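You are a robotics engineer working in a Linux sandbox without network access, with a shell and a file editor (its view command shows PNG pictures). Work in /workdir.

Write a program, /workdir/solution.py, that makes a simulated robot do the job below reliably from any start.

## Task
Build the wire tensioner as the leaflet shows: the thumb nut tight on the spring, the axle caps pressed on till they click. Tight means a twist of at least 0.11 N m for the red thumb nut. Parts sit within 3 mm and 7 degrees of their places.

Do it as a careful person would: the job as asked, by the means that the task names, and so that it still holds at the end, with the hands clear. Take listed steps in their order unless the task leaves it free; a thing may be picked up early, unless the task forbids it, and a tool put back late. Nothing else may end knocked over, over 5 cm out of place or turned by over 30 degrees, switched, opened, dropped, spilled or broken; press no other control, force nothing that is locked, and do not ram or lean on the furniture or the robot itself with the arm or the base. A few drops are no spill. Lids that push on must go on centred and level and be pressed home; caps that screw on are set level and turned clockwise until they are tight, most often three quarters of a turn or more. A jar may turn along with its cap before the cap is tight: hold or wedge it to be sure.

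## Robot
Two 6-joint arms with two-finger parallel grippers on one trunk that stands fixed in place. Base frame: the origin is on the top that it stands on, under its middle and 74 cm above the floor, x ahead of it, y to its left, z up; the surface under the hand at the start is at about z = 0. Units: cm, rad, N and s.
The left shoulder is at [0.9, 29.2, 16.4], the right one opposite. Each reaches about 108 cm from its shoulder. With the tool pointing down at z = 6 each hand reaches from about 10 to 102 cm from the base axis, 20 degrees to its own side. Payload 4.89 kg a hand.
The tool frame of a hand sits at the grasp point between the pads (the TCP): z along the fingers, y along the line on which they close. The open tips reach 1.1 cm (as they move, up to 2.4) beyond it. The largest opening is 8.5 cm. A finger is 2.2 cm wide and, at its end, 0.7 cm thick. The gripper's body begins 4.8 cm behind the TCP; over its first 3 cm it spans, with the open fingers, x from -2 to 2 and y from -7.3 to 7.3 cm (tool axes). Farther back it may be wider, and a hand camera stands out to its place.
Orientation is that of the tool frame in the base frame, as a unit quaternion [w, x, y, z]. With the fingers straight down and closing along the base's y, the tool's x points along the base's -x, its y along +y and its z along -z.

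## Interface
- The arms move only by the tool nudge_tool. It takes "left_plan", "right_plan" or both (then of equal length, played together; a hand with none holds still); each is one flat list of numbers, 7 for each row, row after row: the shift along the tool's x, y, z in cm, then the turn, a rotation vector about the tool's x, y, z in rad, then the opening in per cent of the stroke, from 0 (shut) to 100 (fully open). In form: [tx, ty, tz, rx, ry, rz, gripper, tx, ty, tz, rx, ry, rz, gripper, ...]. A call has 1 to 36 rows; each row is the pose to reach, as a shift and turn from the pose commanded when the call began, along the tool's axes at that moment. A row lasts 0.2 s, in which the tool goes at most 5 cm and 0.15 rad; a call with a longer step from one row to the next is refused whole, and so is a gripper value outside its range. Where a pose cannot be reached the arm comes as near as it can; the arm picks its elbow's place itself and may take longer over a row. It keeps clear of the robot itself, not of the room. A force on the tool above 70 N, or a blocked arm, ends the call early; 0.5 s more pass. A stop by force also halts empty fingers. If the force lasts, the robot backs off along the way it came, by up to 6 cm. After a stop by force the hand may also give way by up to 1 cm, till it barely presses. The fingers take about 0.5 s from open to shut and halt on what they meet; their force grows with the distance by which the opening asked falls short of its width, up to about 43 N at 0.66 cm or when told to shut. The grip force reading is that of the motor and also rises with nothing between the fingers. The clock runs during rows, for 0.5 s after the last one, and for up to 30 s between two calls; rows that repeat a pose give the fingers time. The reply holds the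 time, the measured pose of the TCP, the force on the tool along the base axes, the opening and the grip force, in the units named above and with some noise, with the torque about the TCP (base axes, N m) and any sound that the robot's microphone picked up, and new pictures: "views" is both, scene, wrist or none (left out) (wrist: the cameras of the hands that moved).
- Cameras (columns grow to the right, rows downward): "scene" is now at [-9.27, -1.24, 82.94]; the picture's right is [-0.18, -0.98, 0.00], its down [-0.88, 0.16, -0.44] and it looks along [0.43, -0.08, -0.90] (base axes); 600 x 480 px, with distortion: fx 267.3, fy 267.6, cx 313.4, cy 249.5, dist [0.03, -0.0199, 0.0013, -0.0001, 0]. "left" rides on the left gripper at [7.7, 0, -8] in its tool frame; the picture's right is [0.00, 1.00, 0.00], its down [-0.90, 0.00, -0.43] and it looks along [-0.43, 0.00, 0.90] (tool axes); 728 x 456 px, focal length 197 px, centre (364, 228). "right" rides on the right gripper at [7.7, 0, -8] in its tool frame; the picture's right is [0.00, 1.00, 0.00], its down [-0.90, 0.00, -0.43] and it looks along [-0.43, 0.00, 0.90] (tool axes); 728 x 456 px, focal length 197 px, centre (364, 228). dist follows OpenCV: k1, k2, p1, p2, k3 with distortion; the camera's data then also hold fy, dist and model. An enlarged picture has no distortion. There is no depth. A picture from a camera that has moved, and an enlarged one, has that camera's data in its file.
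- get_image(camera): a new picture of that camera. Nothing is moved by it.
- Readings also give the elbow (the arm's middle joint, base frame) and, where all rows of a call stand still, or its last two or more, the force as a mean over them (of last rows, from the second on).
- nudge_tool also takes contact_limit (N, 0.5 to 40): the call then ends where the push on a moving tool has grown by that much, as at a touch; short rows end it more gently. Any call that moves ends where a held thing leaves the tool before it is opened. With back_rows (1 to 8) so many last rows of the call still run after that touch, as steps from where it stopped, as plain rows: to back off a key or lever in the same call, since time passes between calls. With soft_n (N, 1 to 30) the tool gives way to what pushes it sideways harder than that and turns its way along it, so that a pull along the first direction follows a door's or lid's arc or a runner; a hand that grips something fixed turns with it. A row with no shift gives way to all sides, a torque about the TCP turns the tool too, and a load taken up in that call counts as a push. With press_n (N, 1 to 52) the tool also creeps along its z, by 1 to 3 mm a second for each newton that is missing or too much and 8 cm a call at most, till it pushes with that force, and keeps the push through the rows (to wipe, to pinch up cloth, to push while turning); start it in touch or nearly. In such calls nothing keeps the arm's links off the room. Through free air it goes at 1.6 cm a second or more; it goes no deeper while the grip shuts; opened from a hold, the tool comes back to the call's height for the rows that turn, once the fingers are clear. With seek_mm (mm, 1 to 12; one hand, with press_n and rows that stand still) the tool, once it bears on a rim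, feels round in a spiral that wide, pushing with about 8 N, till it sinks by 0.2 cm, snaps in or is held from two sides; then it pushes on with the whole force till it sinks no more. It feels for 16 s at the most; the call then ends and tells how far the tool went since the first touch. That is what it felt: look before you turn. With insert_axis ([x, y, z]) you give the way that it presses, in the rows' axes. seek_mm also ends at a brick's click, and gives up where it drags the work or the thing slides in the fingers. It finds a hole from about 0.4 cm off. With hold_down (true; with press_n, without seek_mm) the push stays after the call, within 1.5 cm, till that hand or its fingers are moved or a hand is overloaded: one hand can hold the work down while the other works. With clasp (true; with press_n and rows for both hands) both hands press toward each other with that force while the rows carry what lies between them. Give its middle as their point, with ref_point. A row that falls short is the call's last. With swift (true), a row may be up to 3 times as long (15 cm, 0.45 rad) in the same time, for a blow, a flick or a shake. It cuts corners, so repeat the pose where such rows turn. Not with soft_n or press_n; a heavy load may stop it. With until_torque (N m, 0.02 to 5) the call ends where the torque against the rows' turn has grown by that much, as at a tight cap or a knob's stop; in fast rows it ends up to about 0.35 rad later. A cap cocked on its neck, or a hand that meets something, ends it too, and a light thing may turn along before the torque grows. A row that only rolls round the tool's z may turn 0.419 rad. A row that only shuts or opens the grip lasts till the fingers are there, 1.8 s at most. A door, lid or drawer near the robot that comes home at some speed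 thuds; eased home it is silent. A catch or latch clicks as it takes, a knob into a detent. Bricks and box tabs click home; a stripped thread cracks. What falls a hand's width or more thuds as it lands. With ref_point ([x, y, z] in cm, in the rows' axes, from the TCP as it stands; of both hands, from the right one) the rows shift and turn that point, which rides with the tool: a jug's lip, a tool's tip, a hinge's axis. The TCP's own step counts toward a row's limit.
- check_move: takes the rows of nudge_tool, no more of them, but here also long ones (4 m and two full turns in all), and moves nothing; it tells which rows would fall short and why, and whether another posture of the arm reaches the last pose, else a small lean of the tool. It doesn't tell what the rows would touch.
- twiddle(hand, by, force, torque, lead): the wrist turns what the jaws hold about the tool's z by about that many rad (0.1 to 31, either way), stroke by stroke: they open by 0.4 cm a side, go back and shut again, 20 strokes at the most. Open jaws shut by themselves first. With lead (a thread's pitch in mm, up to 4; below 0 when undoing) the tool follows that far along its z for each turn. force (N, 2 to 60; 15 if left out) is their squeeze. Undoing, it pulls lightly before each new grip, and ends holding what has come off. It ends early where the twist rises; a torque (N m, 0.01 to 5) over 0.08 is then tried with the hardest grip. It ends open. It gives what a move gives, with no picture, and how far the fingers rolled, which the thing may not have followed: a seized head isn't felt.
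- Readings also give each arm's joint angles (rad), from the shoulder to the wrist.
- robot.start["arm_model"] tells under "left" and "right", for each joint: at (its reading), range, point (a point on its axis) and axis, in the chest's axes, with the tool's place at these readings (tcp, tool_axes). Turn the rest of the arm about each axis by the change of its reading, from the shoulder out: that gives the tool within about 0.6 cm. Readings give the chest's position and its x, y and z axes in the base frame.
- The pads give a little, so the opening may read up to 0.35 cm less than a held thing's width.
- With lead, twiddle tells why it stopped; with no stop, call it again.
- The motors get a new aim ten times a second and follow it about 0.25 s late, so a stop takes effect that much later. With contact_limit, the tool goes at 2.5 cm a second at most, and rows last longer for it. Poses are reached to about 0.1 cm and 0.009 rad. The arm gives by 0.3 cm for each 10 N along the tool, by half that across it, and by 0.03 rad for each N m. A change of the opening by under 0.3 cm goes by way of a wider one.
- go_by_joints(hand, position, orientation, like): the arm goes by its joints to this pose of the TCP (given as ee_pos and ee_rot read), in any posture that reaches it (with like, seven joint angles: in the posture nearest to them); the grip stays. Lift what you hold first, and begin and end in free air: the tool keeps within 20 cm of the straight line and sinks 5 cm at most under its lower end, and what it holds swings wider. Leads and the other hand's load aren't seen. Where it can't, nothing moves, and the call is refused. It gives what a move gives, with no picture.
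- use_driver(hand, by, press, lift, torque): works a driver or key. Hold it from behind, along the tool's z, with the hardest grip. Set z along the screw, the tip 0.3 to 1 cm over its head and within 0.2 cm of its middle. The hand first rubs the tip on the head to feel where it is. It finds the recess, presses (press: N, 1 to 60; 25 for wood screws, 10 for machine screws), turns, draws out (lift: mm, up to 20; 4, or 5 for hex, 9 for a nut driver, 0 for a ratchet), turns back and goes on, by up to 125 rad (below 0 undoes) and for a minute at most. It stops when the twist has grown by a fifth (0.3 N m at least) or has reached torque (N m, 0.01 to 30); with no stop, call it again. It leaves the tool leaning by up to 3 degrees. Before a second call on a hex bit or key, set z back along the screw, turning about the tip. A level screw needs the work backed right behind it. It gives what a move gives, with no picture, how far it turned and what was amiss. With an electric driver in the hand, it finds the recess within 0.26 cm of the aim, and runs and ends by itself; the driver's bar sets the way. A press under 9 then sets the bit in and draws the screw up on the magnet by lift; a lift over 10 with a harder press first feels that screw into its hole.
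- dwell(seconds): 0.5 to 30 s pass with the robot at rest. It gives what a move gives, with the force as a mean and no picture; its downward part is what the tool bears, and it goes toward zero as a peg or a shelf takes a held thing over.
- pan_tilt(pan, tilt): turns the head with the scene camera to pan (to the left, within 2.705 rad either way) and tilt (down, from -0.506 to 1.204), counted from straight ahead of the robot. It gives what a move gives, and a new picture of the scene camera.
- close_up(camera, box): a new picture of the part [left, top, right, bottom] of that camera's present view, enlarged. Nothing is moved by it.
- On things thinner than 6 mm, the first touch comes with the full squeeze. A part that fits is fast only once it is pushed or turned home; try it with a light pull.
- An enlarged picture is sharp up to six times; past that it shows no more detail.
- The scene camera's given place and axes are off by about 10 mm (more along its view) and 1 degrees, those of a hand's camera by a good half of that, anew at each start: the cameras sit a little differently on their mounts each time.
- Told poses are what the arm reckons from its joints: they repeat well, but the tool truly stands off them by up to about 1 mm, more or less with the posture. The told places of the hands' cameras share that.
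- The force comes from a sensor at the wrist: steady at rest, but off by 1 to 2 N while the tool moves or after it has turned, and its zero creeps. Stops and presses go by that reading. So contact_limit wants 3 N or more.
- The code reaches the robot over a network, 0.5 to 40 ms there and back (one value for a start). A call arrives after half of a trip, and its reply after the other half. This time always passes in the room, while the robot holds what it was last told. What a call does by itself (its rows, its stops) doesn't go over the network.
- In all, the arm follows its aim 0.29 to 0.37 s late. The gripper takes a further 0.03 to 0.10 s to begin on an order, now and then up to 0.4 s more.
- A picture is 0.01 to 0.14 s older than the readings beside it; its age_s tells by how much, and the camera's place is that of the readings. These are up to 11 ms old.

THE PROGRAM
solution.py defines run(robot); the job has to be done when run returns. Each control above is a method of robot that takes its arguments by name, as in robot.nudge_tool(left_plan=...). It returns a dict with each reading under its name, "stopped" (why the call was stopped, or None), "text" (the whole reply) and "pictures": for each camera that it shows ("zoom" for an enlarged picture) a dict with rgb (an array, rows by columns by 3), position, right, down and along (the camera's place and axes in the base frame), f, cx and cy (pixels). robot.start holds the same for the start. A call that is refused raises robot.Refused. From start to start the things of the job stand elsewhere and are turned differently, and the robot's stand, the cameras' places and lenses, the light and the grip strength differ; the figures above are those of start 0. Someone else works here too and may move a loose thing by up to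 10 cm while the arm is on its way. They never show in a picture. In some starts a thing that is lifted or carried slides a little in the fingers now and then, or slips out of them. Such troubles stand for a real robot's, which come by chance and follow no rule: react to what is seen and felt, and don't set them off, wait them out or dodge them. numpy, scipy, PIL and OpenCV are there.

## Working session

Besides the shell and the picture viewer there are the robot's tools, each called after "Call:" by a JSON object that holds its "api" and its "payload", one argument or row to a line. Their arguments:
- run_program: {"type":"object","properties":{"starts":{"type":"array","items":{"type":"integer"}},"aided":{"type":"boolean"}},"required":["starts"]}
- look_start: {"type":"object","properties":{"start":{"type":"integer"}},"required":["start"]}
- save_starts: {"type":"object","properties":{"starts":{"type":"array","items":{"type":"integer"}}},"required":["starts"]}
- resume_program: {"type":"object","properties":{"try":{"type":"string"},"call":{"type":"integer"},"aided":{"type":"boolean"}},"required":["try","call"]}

Start 0 reads:
t: 0.0
left_ee_pos: [55.53, 7.85, 34.09]
left_ee_rot: [0.0, 0.0, 1.0, 0.0]
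left_force: [0.0, 0.0, 0.0]
left_ft_torque: [0.0, 0.0, 0.0]
left_finger_gap: 8.51
left_grip_force: 0.1
left_joint angles: [0.379, 0.225, 0.0, 1.335, 1.559, 1.571, 0.379]
left_elbow: [14.49, 37.9, 57.81]
right_ee_pos: [52.7, -39.41, 26.04]
right_ee_rot: [0.0, 0.0, 1.0, -0.001]
right_force: [0.0, 0.0, 0.0]
right_ft_torque: [0.0, 0.0, 0.0]
right_finger_gap: 8.51
right_grip_force: 0.1
right_joint angles: [-0.234, -0.082, 0.0, 1.871, 1.791, 1.573, -0.234]
right_elbow: [2.81, -40.49, 58.8]
chest position: [0.0, 0.0, 16.4]
chest axes: [[1.0, -0.0002, 0.0], [0.0002, 1.0, 0.0], [0.0, 0.0, 1.0]]
head pan, tilt: [-0.183, 1.119]
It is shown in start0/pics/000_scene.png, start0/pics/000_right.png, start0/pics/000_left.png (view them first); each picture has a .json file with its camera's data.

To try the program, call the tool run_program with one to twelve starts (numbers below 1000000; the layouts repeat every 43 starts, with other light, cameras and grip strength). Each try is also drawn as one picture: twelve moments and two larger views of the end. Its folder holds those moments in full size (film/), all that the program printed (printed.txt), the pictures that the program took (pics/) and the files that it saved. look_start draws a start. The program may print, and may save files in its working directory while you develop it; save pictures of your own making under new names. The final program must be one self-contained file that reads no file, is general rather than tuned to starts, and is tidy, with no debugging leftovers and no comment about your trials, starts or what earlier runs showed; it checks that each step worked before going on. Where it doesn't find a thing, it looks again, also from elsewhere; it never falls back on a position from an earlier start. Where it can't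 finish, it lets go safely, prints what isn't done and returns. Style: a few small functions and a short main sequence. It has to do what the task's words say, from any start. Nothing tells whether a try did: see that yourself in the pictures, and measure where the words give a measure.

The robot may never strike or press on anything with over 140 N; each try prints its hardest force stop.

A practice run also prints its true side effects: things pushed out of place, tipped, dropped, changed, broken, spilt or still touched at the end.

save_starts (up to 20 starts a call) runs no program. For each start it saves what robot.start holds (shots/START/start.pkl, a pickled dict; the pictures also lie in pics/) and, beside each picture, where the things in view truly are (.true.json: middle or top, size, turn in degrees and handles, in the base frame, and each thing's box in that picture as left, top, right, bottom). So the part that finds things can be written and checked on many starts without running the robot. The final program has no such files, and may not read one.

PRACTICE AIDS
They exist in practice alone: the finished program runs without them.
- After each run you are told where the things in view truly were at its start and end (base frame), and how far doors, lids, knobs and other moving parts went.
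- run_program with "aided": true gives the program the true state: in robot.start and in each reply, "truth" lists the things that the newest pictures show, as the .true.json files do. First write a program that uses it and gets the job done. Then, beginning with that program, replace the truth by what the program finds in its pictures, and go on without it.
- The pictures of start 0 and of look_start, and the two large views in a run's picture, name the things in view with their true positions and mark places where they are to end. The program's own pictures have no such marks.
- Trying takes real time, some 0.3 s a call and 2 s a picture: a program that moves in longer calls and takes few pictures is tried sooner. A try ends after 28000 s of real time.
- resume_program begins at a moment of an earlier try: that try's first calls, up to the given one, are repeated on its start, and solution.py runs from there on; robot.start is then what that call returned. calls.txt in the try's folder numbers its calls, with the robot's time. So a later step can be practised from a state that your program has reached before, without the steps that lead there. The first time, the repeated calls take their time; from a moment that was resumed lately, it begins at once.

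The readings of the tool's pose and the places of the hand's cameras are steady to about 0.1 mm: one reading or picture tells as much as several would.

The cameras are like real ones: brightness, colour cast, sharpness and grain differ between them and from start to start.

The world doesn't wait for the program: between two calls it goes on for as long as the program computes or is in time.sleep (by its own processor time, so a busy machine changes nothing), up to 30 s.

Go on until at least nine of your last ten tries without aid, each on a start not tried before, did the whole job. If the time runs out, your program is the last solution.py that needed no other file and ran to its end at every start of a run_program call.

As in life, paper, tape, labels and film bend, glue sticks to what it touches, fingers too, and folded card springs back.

```bash
cd /workdir; ls -laR . | head -50; cat start0/pics/*.json; nproc; python3 -c "import cv2, scipy, numpy; print(cv2.__version__, scipy.__version__, numpy.__version__)"
```

```text
.:
total 16
drwxr-xr-x  4 agent agent 4096 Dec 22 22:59 .
drwxr-xr-x 22 root  root  4096 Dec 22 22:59 ..
drwxr-xr-x  2 agent agent 4096 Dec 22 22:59 pics
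drwxr-xr-x  3 agent agent 4096 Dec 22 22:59 start0

./pics:
total 8
drwxr-xr-x 2 agent agent 4096 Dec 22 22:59 .
drwxr-xr-x 4 agent agent 4096 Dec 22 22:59 ..

./start0:
total 12
drwxr-xr-x 3 agent agent 4096 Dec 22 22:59 .
drwxr-xr-x 4 agent agent 4096 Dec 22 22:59 ..
drwxr-xr-x 2 agent agent 4096 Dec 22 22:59 pics

./start0/pics:
total 1172
drwxr-xr-x 2 agent agent   4096 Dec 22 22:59 .
drwxr-xr-x 3 agent agent   4096 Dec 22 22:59 ..
-rw-r--r-- 1 agent agent    192 Jan  1  1970 000_left.json
-rw-r--r-- 1 agent agent 384502 Jan  1  1970 000_left.png
-rw-r--r-- 1 agent agent    193 Jan  1  1970 000_right.json
-rw-r--r-- 1 agent agent 389448 Jan  1  1970 000_right.png
-rw-r--r-- 1 agent agent    272 Jan  1  1970 000_scene.json
-rw-r--r-- 1 agent agent 397809 Jan  1  1970 000_scene.png
{"position": [47.89, 7.88, 42.06], "right": [-0.0004, 1.0, -0.0003], "down": [0.9032, 0.0005, 0.4292], "along": [0.4292, -0.0001, -0.9032], "f": 196.7, "cx": 364.0, "cy": 228.0, "age_s": 0.04}{"position": [45.1, -39.3, 34.02], "right": [-0.0002, 1.0, -0.0016], "down": [0.9027, 0.0008, 0.4304], "along": [0.4304, -0.0014, -0.9027], "f": 196.7, "cx": 364.0, "cy": 228.0, "age_s": 0.025}{"position": [-9.27, -1.24, 82.94], "right": [-0.1817, -0.9834, 0.0], "down": [-0.8845, 0.1634, -0.437], "along": [0.4297, -0.0794, -0.8995], "f": 267.3, "cx": 313.4, "cy": 249.5, "fy": 267.6, "dist": [0.03, -0.0199, 0.0013, -0.0001, 0], "model": "radial", "age_s": 0.039}2
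4.12.0 1.16.1 2.3.5
```

View /workdir/start0/pics/000_scene.png

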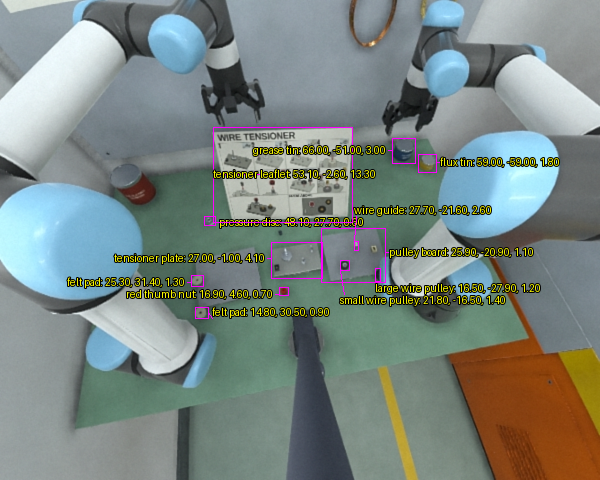

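View /workdir/start0/pics/000_right.png

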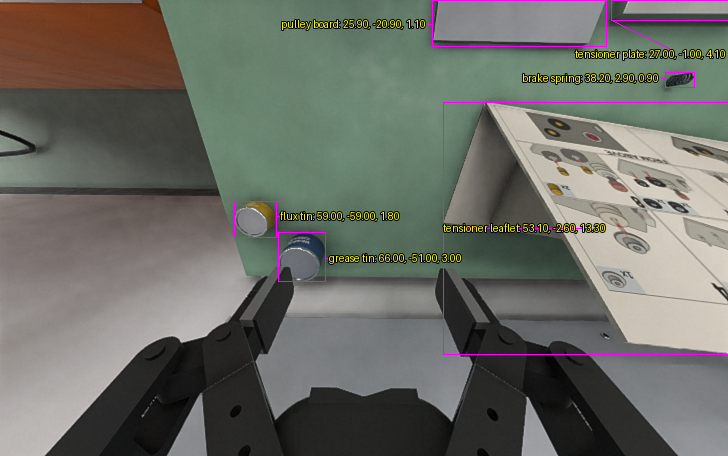

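View /workdir/start0/pics/000_left.png

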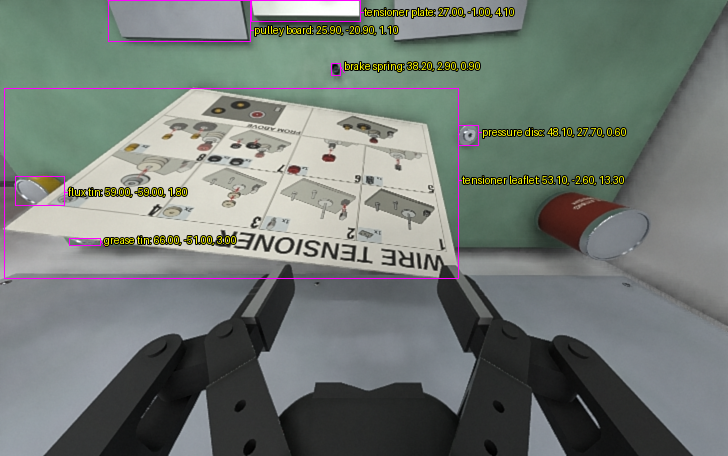

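```bash
cd /workdir; cat > solution.py <<'E'
def run(robot):
    print({k:(v if k not in('pictures',) else list(v)) for k,v in robot.start.items()})
    print([m for m in dir(robot) if not m.startswith('_')])
    for box in ([205,120,365,240],[205,120,290,185],[275,120,360,185],[205,165,290,230],[275,165,360,230],[260,215,400,310],[170,200,300,330]):
        r=robot.close_up(camera='scene',box=box)
        p=r['pictures']['zoom']
        print(p['rgb'].shape,{k:v for k,v in p.items() if k!='rgb'})
    print(r['text'])
E
```

```text
(no output)
```

Call:
{"api": "run_program", "payload": {
  "starts": [0],
  "aided": true
}}

```text
start 0: the program ran to its end; ended at 0 s after 7 calls; force stops 0; side effects: none; picture: runs/001_start0/film.png
truly, at the start (base frame, cm): felt pad middle [25.3, 31.4, 1.3], turned -178.0 degrees; felt pad middle [14.8, 30.5, 0.9], turned 4.0 degrees; pressure disc middle [48.1, 27.7, 0.6], turned -47.0 degrees; brake spring middle [38.2, 2.9, 0.9], turned 117.0 degrees; large wire pulley middle [16.5, -27.9, 1.2], turned 49.0 degrees; small wire pulley middle [21.8, -16.5, 1.4], turned 126.0 degrees; wire guide middle [27.7, -21.6, 2.6], turned 92.0 degrees; red thumb nut middle [16.9, 4.6, 0.7], turned 128.0 degrees; tensioner leaflet middle [53.1, -2.6, 13.3], turned -97.0 degrees; grease tin middle [66.0, -51.0, 3.0], turned -78.0 degrees; flux tin middle [59.0, -59.0, 1.8], turned -78.0 degrees; pulley board middle [25.9, -20.9, 1.1], turned -91.0 degrees; tensioner plate middle [27.0, -1.0, 4.1], turned -90.0 degrees
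truly, at the end (base frame, cm): felt pad middle [25.3, 31.4, 1.3], turned -178.0 degrees; felt pad middle [14.8, 30.5, 0.9], turned 4.0 degrees; pressure disc middle [48.1, 27.7, 0.6], turned -47.0 degrees; brake spring middle [38.2, 2.9, 0.9], turned 117.0 degrees; large wire pulley middle [16.5, -27.9, 1.2], turned 49.0 degrees; small wire pulley middle [21.8, -16.5, 1.4], turned 126.0 degrees; wire guide middle [27.7, -21.6, 2.6], turned 92.0 degrees; red thumb nut middle [16.9, 4.6, 0.7], turned 128.0 degrees; tensioner leaflet middle [53.1, -2.6, 13.3], turned -97.0 degrees; grease tin middle [66.0, -51.0, 3.0], turned -78.0 degrees; flux tin middle [59.0, -59.0, 1.8], turned -78.0 degrees; pulley board middle [25.9, -20.9, 1.1], turned -91.0 degrees; tensioner plate middle [27.0, -1.0, 4.1], turned -90.0 degrees
8151, 0.0, 1.87152, 1.79088, 1.57237, -0.23405], 'range': [[-2.96706, 2.96706], [-1.65806, 1.95477], [0.0, 0.0], [0.03491, 2.86234], [-1.15192, 4.76475], [-2.96706, 2.96706], [-3.05433, 3.05433]], 'point': [[6.0, -42.0, 0.0], [9.2, -28.58, 0.0], [9.2, -28.58, 0.0], [2.8, -40.52, 42.36], [40.02, -49.38, 33.84], [42.96, -37.03, 33.84], [52.69, -39.36, 23.85]], 'axis': [[0.0, 0.0, 1.0], [0.2317, 0.9728, 0.0], [0.0, 0.0, 0.0], [0.2317, 0.9728, 0.0], [-0.2317, -0.9728, 0.0], [-0.9728, 0.2317, -0.0009], [0.0005, -0.0018, -1.0]], 'slides': [False, False, False, False, False, False, False], 'tcp': [52.7, -39.39, 9.64], 'tool_axes': [[-1.0, -0.0002, -0.0005], [-0.0002, 1.0, -0.0018], [0.0005, -0.0018, -1.0]]}}}
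['Refused', 'start']
(479, 600, 3) {'position': array([-9.27, -1.24, 82.94]), 'right': array([-0.1815, -0.9834,  0.    ]), 'down': array([-0.8845,  0.1633, -0.437 ]), 'along': array([ 0.4297, -0.0793, -0.8995]), 'f': 1006.0, 'cx': 405.9, 'cy': 499.5, 'age_s': 0.046}
(479, 600, 3) {'position': array([-9.27, -1.24, 82.94]), 'right': array([-0.1815, -0.9834,  0.    ]), 'down': array([-0.8845,  0.1632, -0.437 ]), 'along': array([ 0.4297, -0.0793, -0.8995]), 'f': 1895.4, 'cx': 764.9, 'cy': 923.7, 'age_s': 0.032}
(479, 600, 3) {'position': array([-9.27, -1.24, 82.94]), 'right': array([-0.1815, -0.9834,  0.    ]), 'down': array([-0.8845,  0.1632, -0.437 ]), 'along': array([ 0.4297, -0.0793, -0.8995]), 'f': 1889.4, 'cx': 270.9, 'cy': 922.2, 'age_s': 0.019}
(479, 600, 3) {'position': array([-9.27, -1.24, 82.94]), 'right': array([-0.1815, -0.9834,  0.    ]), 'down': array([-0.8845,  0.1632, -0.437 ]), 'along': array([ 0.4297, -0.0793, -0.8995]), 'f': 1897.4, 'cx': 765.7, 'cy': 607.3, 'age_s': 0.039}
(479, 600, 3) {'position': array([-9.27, -1.24, 82.94]), 'right': array([-0.1814, -0.9834,  0.    ]), 'down': array([-0.8845,  0.1632, -0.437 ]), 'along': array([ 0.4297, -0.0793, -0.8995]), 'f': 1889.4, 'cx': 270.9, 'cy': 605.7, 'age_s': 0.026}
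(479, 600, 3) {'position': array([-9.27, -1.24, 82.94]), 'right': array([-0.1814, -0.9834,  0.    ]), 'down': array([-0.8845,  0.1632, -0.437 ]), 'along': array([ 0.4297, -0.0793, -0.8995]), 'f': 1148.6, 'cx': 229.0, 'cy': 183.7, 'age_s': 0.023}
(479, 600, 3) {'position': array([-9.27, -1.24, 82.94]), 'right': array([-0.1814, -0.9834,  0.    ]), 'down': array([-0.8845,  0.1632, -0.437 ]), 'along': array([ 0.4297, -0.0793, -0.8995]), 'f': 988.4, 'cx': 587.9, 'cy': 182.5, 'age_s': 0.043}
3.70 times; it has an f, cx and cy of its own
```

Call:
{"api": "save_starts", "payload": {
  "starts": [0,1,2,3,4,5,6,7,8,9,10,11,12,13,14,15,16,17,18,19]
}}

```text
shots/0: start.pkl, pics/000_scene.true.json, pics/000_right.true.json, pics/000_left.true.json
shots/1: start.pkl, pics/000_scene.true.json, pics/000_right.true.json, pics/000_left.true.json
shots/2: start.pkl, pics/000_scene.true.json, pics/000_right.true.json, pics/000_left.true.json
shots/3: start.pkl, pics/000_scene.true.json, pics/000_right.true.json, pics/000_left.true.json
shots/4: start.pkl, pics/000_scene.true.json, pics/000_right.true.json, pics/000_left.true.json
shots/5: start.pkl, pics/000_scene.true.json, pics/000_right.true.json, pics/000_left.true.json
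shots/6: start.pkl, pics/000_scene.true.json, pics/000_right.true.json, pics/000_left.true.json
shots/7: start.pkl, pics/000_scene.true.json, pics/000_right.true.json, pics/000_left.true.json
shots/8: start.pkl, pics/000_scene.true.json, pics/000_right.true.json, pics/000_left.true.json
shots/9: start.pkl, pics/000_scene.true.json, pics/000_right.true.json, pics/000_left.true.json
shots/10: start.pkl, pics/000_scene.true.json, pics/000_right.true.json, pics/000_left.true.json
shots/11: start.pkl, pics/000_scene.true.json, pics/000_right.true.json, pics/000_left.true.json
shots/12: start.pkl, pics/000_scene.true.json, pics/000_right.true.json, pics/000_left.true.json
shots/13: start.pkl, pics/000_scene.true.json, pics/000_right.true.json, pics/000_left.true.json
shots/14: start.pkl, pics/000_scene.true.json, pics/000_right.true.json, pics/000_left.true.json
shots/15: start.pkl, pics/000_scene.true.json, pics/000_right.true.json, pics/000_left.true.json
shots/16: start.pkl, pics/000_scene.true.json, pics/000_right.true.json, pics/000_left.true.json
shots/17: start.pkl, pics/000_scene.true.json, pics/000_right.true.json, pics/000_left.true.json
shots/18: start.pkl, pics/000_scene.true.json, pics/000_right.true.json, pics/000_left.true.json
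shots/19: start.pkl, pics/000_scene.true.json, pics/000_right.true.json, pics/000_left.true.json
```

```bash
cd /workdir; ls -R runs/001_start0; cat runs/001_start0/printed.txt | head -c 9000; echo; cat shots/0/pics/000_scene.true.json
```

```text
runs/001_start0:
calls.txt
film
film.png
pics
printed.txt
solution.py

runs/001_start0/film:
00_0s.png
01_0s.png
02_0s.png
03_0s.png
04_0s.png
05_0s.png
06_0s.png
07_0s.png
08_0s.png
09_0s.png
10_0s.png
11_0s.png

runs/001_start0/pics:
000_left.json
000_left.png
000_right.json
000_right.png
000_scene.json
000_scene.png
001_zoom.json
001_zoom.png
002_zoom.json
002_zoom.png
003_zoom.json
003_zoom.png
004_zoom.json
004_zoom.png
005_zoom.json
005_zoom.png
006_zoom.json
006_zoom.png
007_zoom.json
007_zoom.png
{'stopped': None, 'text': 't: 0.0\nleft_ee_pos: [55.53, 7.85, 34.09]\nleft_ee_rot: [0.0, 0.0, 1.0, 0.0]\nleft_force: [0.0, 0.0, 0.0]\nleft_ft_torque: [0.0, 0.0, 0.0]\nleft_finger_gap: 8.51\nleft_grip_force: 0.1\nleft_joint angles: [0.379, 0.225, 0.0, 1.335, 1.559, 1.571, 0.379]\nleft_elbow: [14.49, 37.9, 57.81]\nright_ee_pos: [52.7, -39.41, 26.04]\nright_ee_rot: [0.0, 0.0, 1.0, -0.001]\nright_force: [0.0, 0.0, 0.0]\nright_ft_torque: [0.0, 0.0, 0.0]\nright_finger_gap: 8.51\nright_grip_force: 0.1\nright_joint angles: [-0.234, -0.082, 0.0, 1.871, 1.791, 1.573, -0.234]\nright_elbow: [2.81, -40.49, 58.8]\nchest position: [0.0, 0.0, 16.4]\nchest axes: [[1.0, -0.0002, 0.0], [0.0002, 1.0, 0.0], [0.0, 0.0, 1.0]]\nhead pan, tilt: [-0.183, 1.119]', 't': 0.0, 'left_ee_pos': [55.53, 7.85, 34.09], 'left_ee_rot': [0.0, 0.0, 1.0, 0.0], 'left_force': [0.0, 0.0, 0.0], 'left_ft_torque': [0.0, 0.0, 0.0], 'left_finger_gap': 8.51, 'left_grip_force': 0.1, 'left_joint angles': [0.379, 0.225, 0.0, 1.335, 1.559, 1.571, 0.379], 'left_elbow': [14.49, 37.9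, 57.81], 'right_ee_pos': [52.7, -39.41, 26.04], 'right_ee_rot': [0.0, 0.0, 1.0, -0.001], 'right_force': [0.0, 0.0, 0.0], 'right_ft_torque': [0.0, 0.0, 0.0], 'right_finger_gap': 8.51, 'right_grip_force': 0.1, 'right_joint angles': [-0.234, -0.082, 0.0, 1.871, 1.791, 1.573, -0.234], 'right_elbow': [2.81, -40.49, 58.8], 'chest position': [0.0, 0.0, 16.4], 'chest axes': [[1.0, -0.0002, 0.0], [0.0002, 1.0, 0.0], [0.0, 0.0, 1.0]], 'head pan, tilt': [-0.183, 1.119], 'truth': [{'name': 'felt pad', 'centre': [25.3, 31.4, 1.3], 'size': [3.4, 3.4, 0.9], 'yaw': -178.0, 'tilt': 0, 'foot_top_z': [0.8, 1.7]}, {'name': 'felt pad', 'centre': [14.8, 30.5, 0.9], 'size': [3.4, 3.4, 0.9], 'yaw': 4.0, 'tilt': 15, 'foot_top_z': [0.0, 1.8]}, {'name': 'pressure disc', 'centre': [48.1, 27.7, 0.6], 'size': [3.6, 3.6, 1.2], 'yaw': -47.0, 'tilt': 0, 'foot_top_z': [0.0, 1.2]}, {'name': 'brake spring', 'centre': [38.2, 2.9, 0.9], 'size': [1.4, 1.4, 1.8], 'yaw': 117.0, 'tilt': 0, 'foot_top_z': [0.0, 1.8]}, {'name': 'large wire pulley', 'centre': [16.5, -27.9, 1.2], 'size': [4.4, 4.4, 1.2], 'yaw': 49.0, 'tilt': 16, 'foot_top_z': [-0.3, 2.6]}, {'name': 'small wire pulley', 'centre': [21.8, -16.5, 1.4], 'size': [3.0, 3.0, 1.2], 'yaw': 126.0, 'tilt': 0, 'foot_top_z': [0.8, 2.0]}, {'name': 'wire guide', 'centre': [27.7, -21.6, 2.6], 'size': [1.0, 2.0, 3.6], 'yaw': 92.0, 'tilt': 0, 'foot_top_z': [0.8, 4.4]}, {'name': 'red thumb nut', 'centre': [16.9, 4.6, 0.7], 'size': [2.4, 2.4, 1.3], 'yaw': 128.0, 'tilt': 0, 'foot_top_z': [0.0, 1.3]}, {'name': 'tensioner leaflet', 'centre': [53.1, -2.6, 13.3], 'size': [42.0, 19.3, 26.5], 'yaw': -97.0, 'tilt': 0, 'foot_top_z': [0.0, 26.5]}, {'name': 'grease tin', 'centre': [66.0, -51.0, 3.0], 'size': [7.2, 7.2, 6.0], 'yaw': -78.0, 'tilt': 0, 'foot_top_z': [0.0, 6.0]}, {'name':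 'flux tin', 'centre': [59.0, -59.0, 1.8], 'size': [5.6, 5.6, 3.5], 'yaw': -78.0, 'tilt': 0, 'foot_top_z': [0.0, 3.5]}, {'name': 'pulley board', 'centre': [25.9, -20.9, 1.1], 'size': [20.0, 17.0, 2.1], 'yaw': -91.0, 'tilt': 0, 'foot_top_z': [0.0, 2.1]}, {'name': 'tensioner plate', 'centre': [27.0, -1.0, 4.1], 'size': [16.0, 10.0, 8.2], 'yaw': -90.0, 'tilt': 0, 'foot_top_z': [0.0, 8.2]}], 'pictures': ['scene', 'right', 'left'], 'arm_model': {'left': {'at': [0.37821, 0.22445, 0.0, 1.33465, 1.55875, 1.57045, 0.37839], 'range': [[-2.96706, 2.96706], [-1.65806, 1.95477], [0.0, 0.0], [0.03491, 2.86234], [-1.15192, 4.76475], [-2.96706, 2.96706], [-3.05433, 3.05433]], 'point': [[6.0, 42.0, 0.0], [0.9, 29.18, 0.0], [0.9, 29.18, 0.0], [14.53, 37.86, 41.44], [50.96, 23.38, 41.9], [46.27, 11.58, 41.9], [55.56, 7.89, 31.89]], 'axis': [[0.0, 0.0, -1.0], [0.3692, 0.9293, 0.0], [0.0, 0.0, 0.0], [0.3692, 0.9293, 0.0], [-0.3692, -0.9293, 0.0], [0.9293, -0.3692, -0.0004], [0.0005, 0.0003, 1.0]], 'slides': [False, False, False, False, False, False, False], 'tcp': [55.55, 7.88, 17.69], 'tool_axes': [[-1.0, -0.0001, 0.0005], [-0.0001, 1.0, -0.0003], [-0.0005, -0.0003, -1.0]]}, 'right': {'at': [-0.23387, -0.08151, 0.0, 1.87152, 1.79088, 1.57237, -0.23405], 'range': [[-2.96706, 2.96706], [-1.65806, 1.95477], [0.0, 0.0], [0.03491, 2.86234], [-1.15192, 4.76475], [-2.96706, 2.96706], [-3.05433, 3.05433]], 'point': [[6.0, -42.0, 0.0], [9.2, -28.58, 0.0], [9.2, -28.58, 0.0], [2.8, -40.52, 42.36], [40.02, -49.38, 33.84], [42.96, -37.03, 33.84], [52.69, -39.36, 23.85]], 'axis': [[0.0, 0.0, 1.0], [0.2317, 0.9728, 0.0], [0.0, 0.0, 0.0], [0.2317, 0.9728, 0.0], [-0.2317, -0.9728, 0.0], [-0.9728, 0.2317, -0.0009], [0.0005, -0.0018, -1.0]], 'slides': [False, False, False, False, False, False, False], 'tcp':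 [52.7, -39.39, 9.64], 'tool_axes': [[-1.0, -0.0002, -0.0005], [-0.0002, 1.0, -0.0018], [0.0005, -0.0018, -1.0]]}}}
['Refused', 'start']
(479, 600, 3) {'position': array([-9.27, -1.24, 82.94]), 'right': array([-0.1815, -0.9834,  0.    ]), 'down': array([-0.8845,  0.1633, -0.437 ]), 'along': array([ 0.4297, -0.0793, -0.8995]), 'f': 1006.0, 'cx': 405.9, 'cy': 499.5, 'age_s': 0.046}
(479, 600, 3) {'position': array([-9.27, -1.24, 82.94]), 'right': array([-0.1815, -0.9834,  0.    ]), 'down': array([-0.8845,  0.1632, -0.437 ]), 'along': array([ 0.4297, -0.0793, -0.8995]), 'f': 1895.4, 'cx': 764.9, 'cy': 923.7, 'age_s': 0.032}
(479, 600, 3) {'position': array([-9.27, -1.24, 82.94]), 'right': array([-0.1815, -0.9834,  0.    ]), 'down': array([-0.8845,  0.1632, -0.437 ]), 'along': array([ 0.4297, -0.0793, -0.8995]), 'f': 1889.4, 'cx': 270.9, 'cy': 922.2, 'age_s': 0.019}
(479, 600, 3) {'position': array([-9.27, -1.24, 82.94]), 'right': array([-0.1815, -0.9834,  0.    ]), 'down': array([-0.8845,  0.1632, -0.437 ]), 'along': array([ 0.4297, -0.0793, -0.8995]), 'f': 1897.4, 'cx': 765.7, 'cy': 607.3, 'age_s': 0.039}
(479, 600, 3) {'position': array([-9.27, -1.24, 82.94]), 'right': array([-0.1814, -0.9834,  0.    ]), 'down': array([-0.8845,  0.1632, -0.437 ]), 'along': array([ 0.4297, -0.0793, -0.8995]), 'f': 1889.4, 'cx': 270.9, 'cy': 605.7, 'age_s': 0.026}
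(479, 600, 3) {'position': array([-9.27, -1.24, 82.94]), 'right': array([-0.1814, -0.9834,  0.    ]), 'down': array([-0.8845,  0.1632, -0.437 ]), 'along': array([ 0.4297, -0.0793, -0.8995]), 'f': 1148.6, 'cx': 229.0, 'cy': 183.7, 'age_s': 0.023}
(479, 600, 3) {'position': array([-9.27, -1.24, 82.94]), 'right': array([-0.1814, -0.9834,  0.    ]), 'down': array([-0.8845,  0.1632, -0.437 ]), 'along': array([ 0.4297, -0.0793, -0.8995]), 'f': 988.4, 'cx': 587.9, 'cy': 182.5, 'age_s': 0.043}
3.70 times; it has an f, cx and cy of its own

{"time_s": 0.0, "things": [{"name": "felt pad", "centre": [25.3, 31.4, 1.3], "size": [3.4, 3.4, 0.9], "yaw": -178.0, "tilt": 0, "foot_top_z": [0.8, 1.7], "box": [191, 275, 203, 286]}, {"name": "felt pad", "centre": [14.8, 30.5, 0.9], "size": [3.4, 3.4, 0.9], "yaw": 4.0, "tilt": 15, "foot_top_z": [0.0, 1.8], "box": [195, 307, 208, 318]}, {"name": "pressure disc", "centre": [48.1, 27.7, 0.6], "size": [3.6, 3.6, 1.2], "yaw": -47.0, "tilt": 0, "foot_top_z": [0.0, 1.2], "box": [204, 216, 215, 225]}, {"name": "brake spring", "centre": [38.2, 2.9, 0.9], "size": [1.4, 1.4, 1.8], "yaw": 117.0, "tilt": 0, "foot_top_z": [0.0, 1.8]}, {"name": "large wire pulley", "centre": [16.5, -27.9, 1.2], "size": [4.4, 4.4, 1.2], "yaw": 49.0, "tilt": 16, "foot_top_z": [-0.3, 2.6], "box": [375, 268, 380, 281]}, {"name": "small wire pulley", "centre": [21.8, -16.5, 1.4], "size": [3.0, 3.0, 1.2], "yaw": 126.0, "tilt": 0, "foot_top_z": [0.8, 2.0], "box": [340, 260, 349, 270]}, {"name": "wire guide", "centre": [27.7, -21.6, 2.6], "size": [1.0, 2.0, 3.6], "yaw": 92.0, "tilt": 0, "foot_top_z": [0.8, 4.4], "box": [354, 241, 358, 250]}, {"name": "red thumb nut", "centre": [16.9, 4.6, 0.7], "size": [2.4, 2.4, 1.3], "yaw": 128.0, "tilt": 0, "foot_top_z": [0.0, 1.3], "box": [279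, 287, 288, 295]}, {"name": "tensioner leaflet", "centre": [53.1, -2.6, 13.3], "size": [42.0, 19.3, 26.5], "yaw": -97.0, "tilt": 0, "foot_top_z": [0.0, 26.5], "box": [213, 127, 352, 222]}, {"name": "grease tin", "centre": [66.0, -51.0, 3.0], "size": [7.2, 7.2, 6.0], "yaw": -78.0, "tilt": 0, "foot_top_z": [0.0, 6.0], "box": [392, 138, 415, 163]}, {"name": "flux tin", "centre": [59.0, -59.0, 1.8], "size": [5.6, 5.6, 3.5], "yaw": -78.0, "tilt": 0, "foot_top_z": [0.0, 3.5], "box": [418, 154, 436, 172]}, {"name": "pulley board", "centre": [25.9, -20.9, 1.1], "size": [20.0, 17.0, 2.1], "yaw": -91.0, "tilt": 0, "foot_top_z": [0.0, 2.1], "box": [321, 228, 385, 282]}, {"name": "tensioner plate", "centre": [27.0, -1.0, 4.1], "size": [16.0, 10.0, 8.2], "yaw": -90.0, "tilt": 0, "foot_top_z": [0.0, 8.2], "box": [271, 242, 322, 278]}]}
```

View /workdir/runs/001_start0/pics/001_zoom.png

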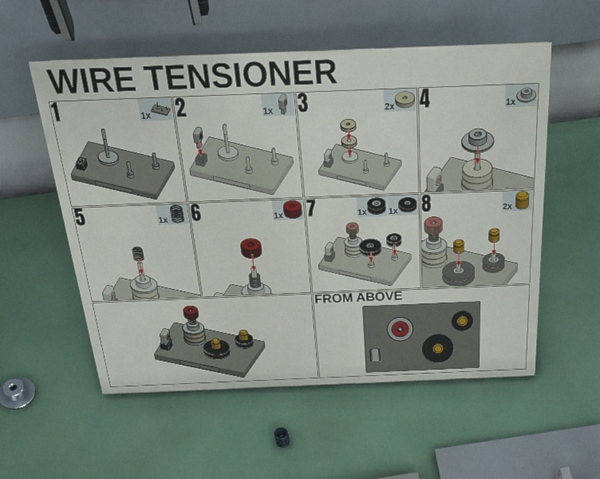

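```bash
cd /workdir; mkdir -p dev; cat > dev/mont.py <<'E'
import sys,cv2,numpy as np
def mont(files,cols,out,scale=1.0):
    ims=[cv2.imread(f) if isinstance(f,str) else f for f in files]
    ims=[cv2.resize(i,None,fx=scale,fy=scale,interpolation=cv2.INTER_AREA if scale<1 else cv2.INTER_CUBIC) for i in ims]
    h=max(i.shape[0] for i in ims); w=max(i.shape[1] for i in ims)
    rows=(len(ims)+cols-1)//cols
    M=np.zeros((rows*h,cols*w,3),np.uint8)
    for k,i in enumerate(ims):
        M[k//cols*h:k//cols*h+i.shape[0],k%cols*w:k%cols*w+i.shape[1]]=i
    cv2.imwrite(out,M)
if __name__=='__main__':
    mont(sys.argv[4:],int(sys.argv[2]),sys.argv[1],float(sys.argv[3]))
E
python3 dev/mont.py dev/a.png 2 1.3 runs/001_start0/pics/00[2-5]_zoom.png; python3 dev/mont.py dev/b.png 2 1.2 runs/001_start0/pics/00[67]_zoom.png
```

```text
(no output)
```

View /workdir/dev/a.png

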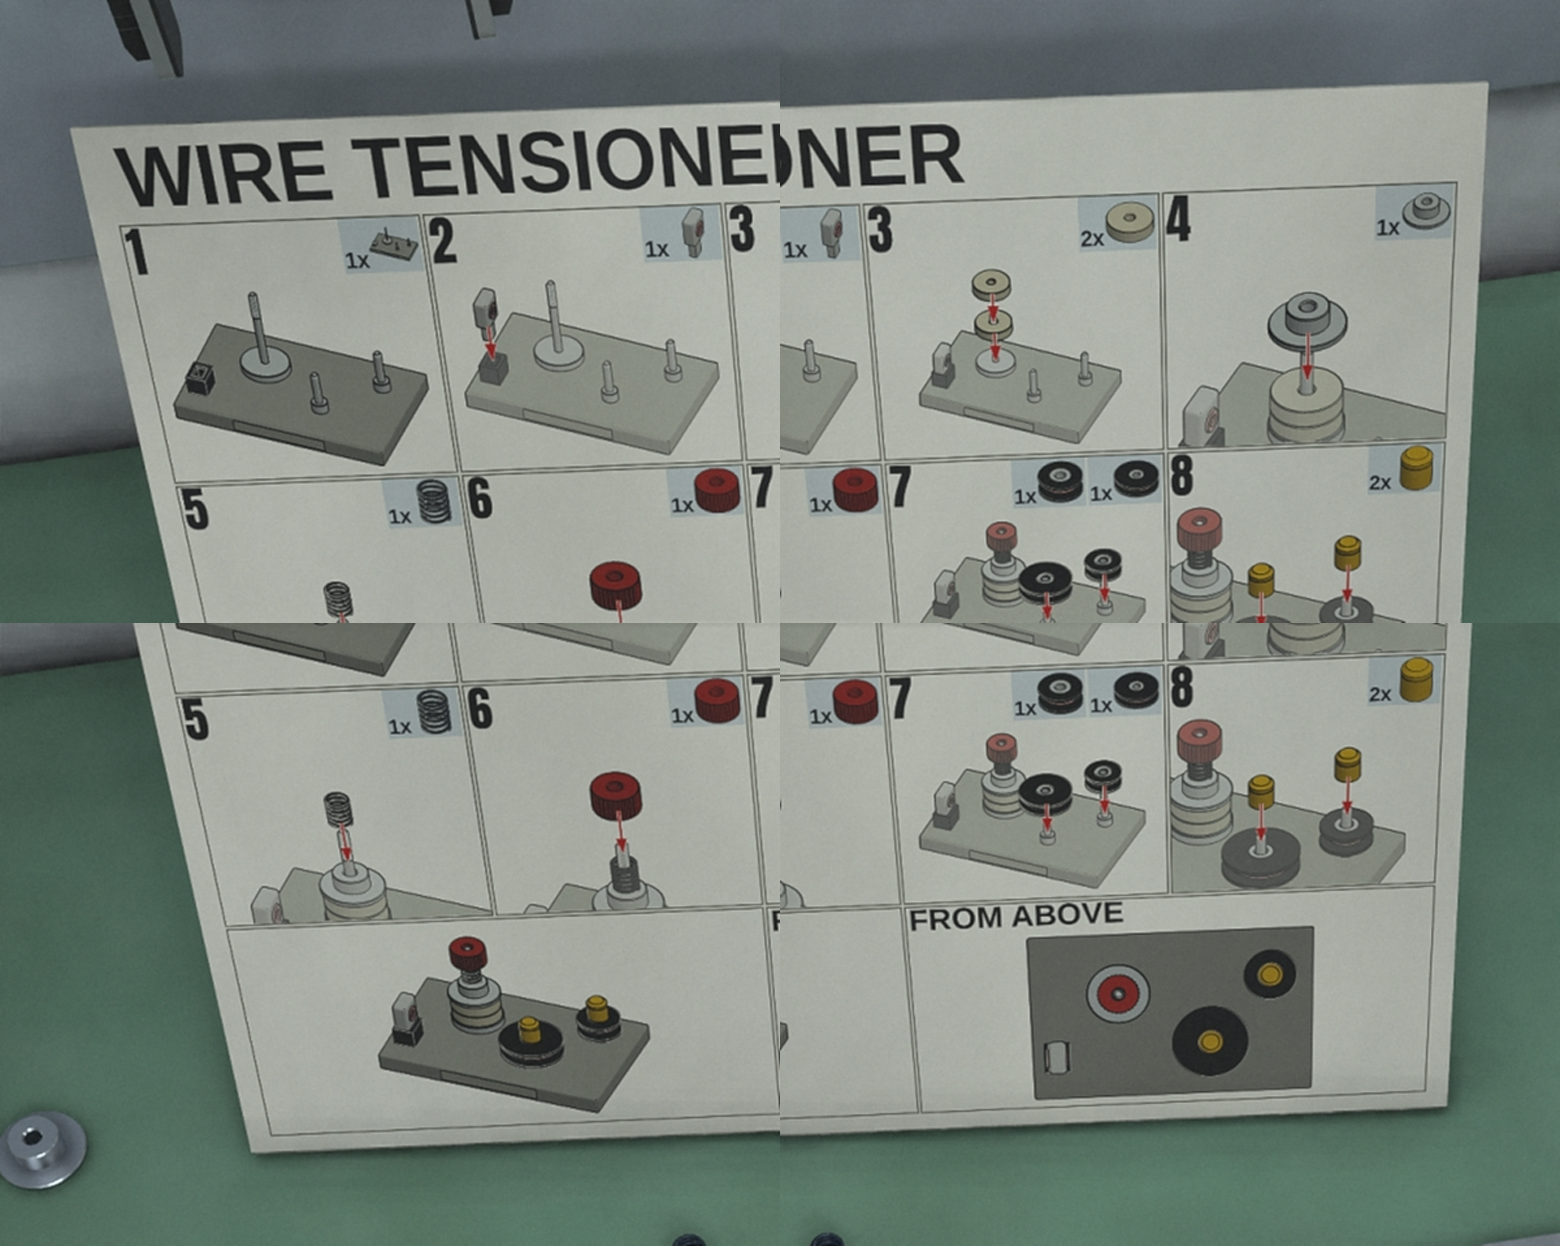

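View /workdir/dev/b.png

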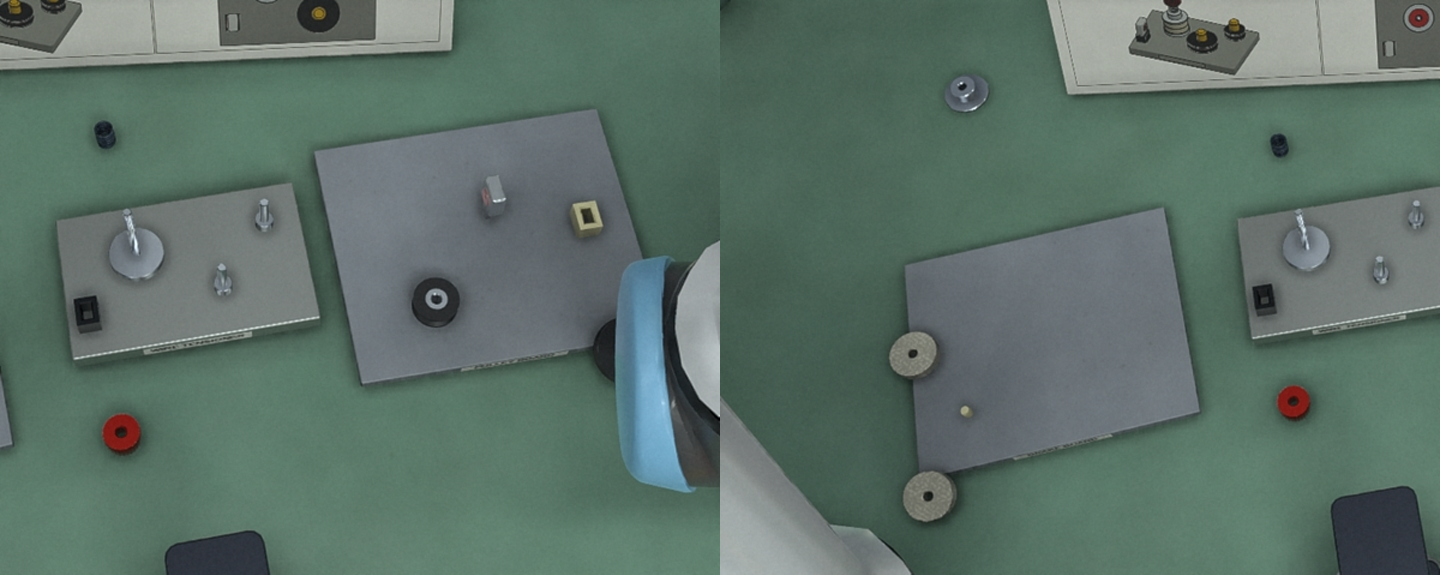

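```bash
cd /workdir; cat > dev/lst.py <<'E'
import json,glob,pickle,sys
for s in range(int(sys.argv[1]),int(sys.argv[2])):
    seen={}
    for c in('scene','left','right'):
        for t in json.load(open(f'shots/{s}/pics/000_{c}.true.json'))['things']:
            seen[(t['name'],tuple(t['centre']))]=t
    st=pickle.load(open(f'shots/{s}/start.pkl','rb'))
    print('---',s,st['left_ee_pos'],st['right_ee_pos'],st['head pan, tilt'],st['chest position'],st['pictures']['scene']['position'])
    for k,t in sorted(seen.items()):
        if 'tin' in t['name'][-3:]: continue
        print('   %-18s'%t['name'],t['centre'],t['size'],t['yaw'],t['tilt'],t['foot_top_z'],{k:v for k,v in t.items() if k not in('name','centre','size','yaw','tilt','foot_top_z','box')} or '')
E
python3 dev/lst.py 0 8; python3 dev/mont.py dev/a.png 3 1 shots/{1,2,3,4,5,6,7,8,9}/pics/000_scene.png
```

```text
--- 0 [55.53, 7.85, 34.09] [52.7, -39.41, 26.04] [-0.183, 1.119] [0.0, 0.0, 16.4] [-9.27 -1.24 82.94]
   brake spring       [38.2, 2.9, 0.9] [1.4, 1.4, 1.8] 117.0 0 [0.0, 1.8] 
   felt pad           [14.8, 30.5, 0.9] [3.4, 3.4, 0.9] 4.0 15 [0.0, 1.8] 
   felt pad           [25.3, 31.4, 1.3] [3.4, 3.4, 0.9] -178.0 0 [0.8, 1.7] 
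   large wire pulley  [16.5, -27.9, 1.2] [4.4, 4.4, 1.2] 49.0 16 [-0.3, 2.6] 
   pressure disc      [48.1, 27.7, 0.6] [3.6, 3.6, 1.2] -47.0 0 [0.0, 1.2] 
   pulley board       [25.9, -20.9, 1.1] [20.0, 17.0, 2.1] -91.0 0 [0.0, 2.1] 
   red thumb nut      [16.9, 4.6, 0.7] [2.4, 2.4, 1.3] 128.0 0 [0.0, 1.3] 
   small wire pulley  [21.8, -16.5, 1.4] [3.0, 3.0, 1.2] 126.0 0 [0.8, 2.0] 
   tensioner leaflet  [53.1, -2.6, 13.3] [42.0, 19.3, 26.5] -97.0 0 [0.0, 26.5] 
   tensioner plate    [27.0, -1.0, 4.1] [16.0, 10.0, 8.2] -90.0 0 [0.0, 8.2] 
   wire guide         [27.7, -21.6, 2.6] [1.0, 2.0, 3.6] 92.0 0 [0.8, 4.4] 
--- 1 [55.87, 5.3, 28.82] [41.73, -37.46, 32.14] [-0.23, 1.253] [0.0, 0.0, 16.39] [-10.49  -1.29  82.1 ]
   axle cap           [28.6, -30.4, 0.8] [1.4, 1.4, 1.6] 92.0 0 [0.0, 1.6] 
   brake spring       [19.3, 12.2, 1.7] [1.4, 1.4, 1.8] 35.0 0 [0.8, 2.6] 
   felt pad           [-4.1, 16.6, 0.5] [3.4, 3.4, 0.9] 20.0 0 [0.0, 0.9] 
   felt pad           [20.6, 27.1, 1.3] [3.4, 3.4, 0.9] 140.0 0 [0.8, 1.7] 
   large wire pulley  [24.7, -40.4, 0.6] [4.4, 4.4, 1.2] -180.0 0 [0.0, 1.2] 
   pressure disc      [25.8, 12.8, 1.4] [3.6, 3.6, 1.2] 143.0 0 [0.8, 2.0] 
   pulley board       [16.8, -23.6, 1.1] [20.0, 17.0, 2.1] -89.0 0 [0.0, 2.1] 
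   red thumb nut      [-0.6, -8.3, 0.7] [2.4, 2.4, 1.3] -137.0 0 [0.0, 1.3] 
   small wire pulley  [10.8, -25.1, 1.4] [3.0, 3.0, 1.2] 161.0 0 [0.8, 2.0] 
   tensioner leaflet  [43.5, 1.2, 13.3] [42.0, 19.3, 26.5] -97.0 0 [0.0, 26.5] 
   wire guide         [20.9, -18.1, 2.6] [1.0, 2.0, 3.6] 81.0 0 [0.8, 4.4] Traceback (most recent call last):
  File "/workdir/dev/lst.py", line 8, in <module>
    print('---',s,st['left_ee_pos'],st['right_ee_pos'],st['head pan, tilt'],st['chest position'],st['pictures']['scene']['position'])
                                                       ~~^^^^^^^^^^^^^^^^^^
KeyError: 'head pan, tilt'
```

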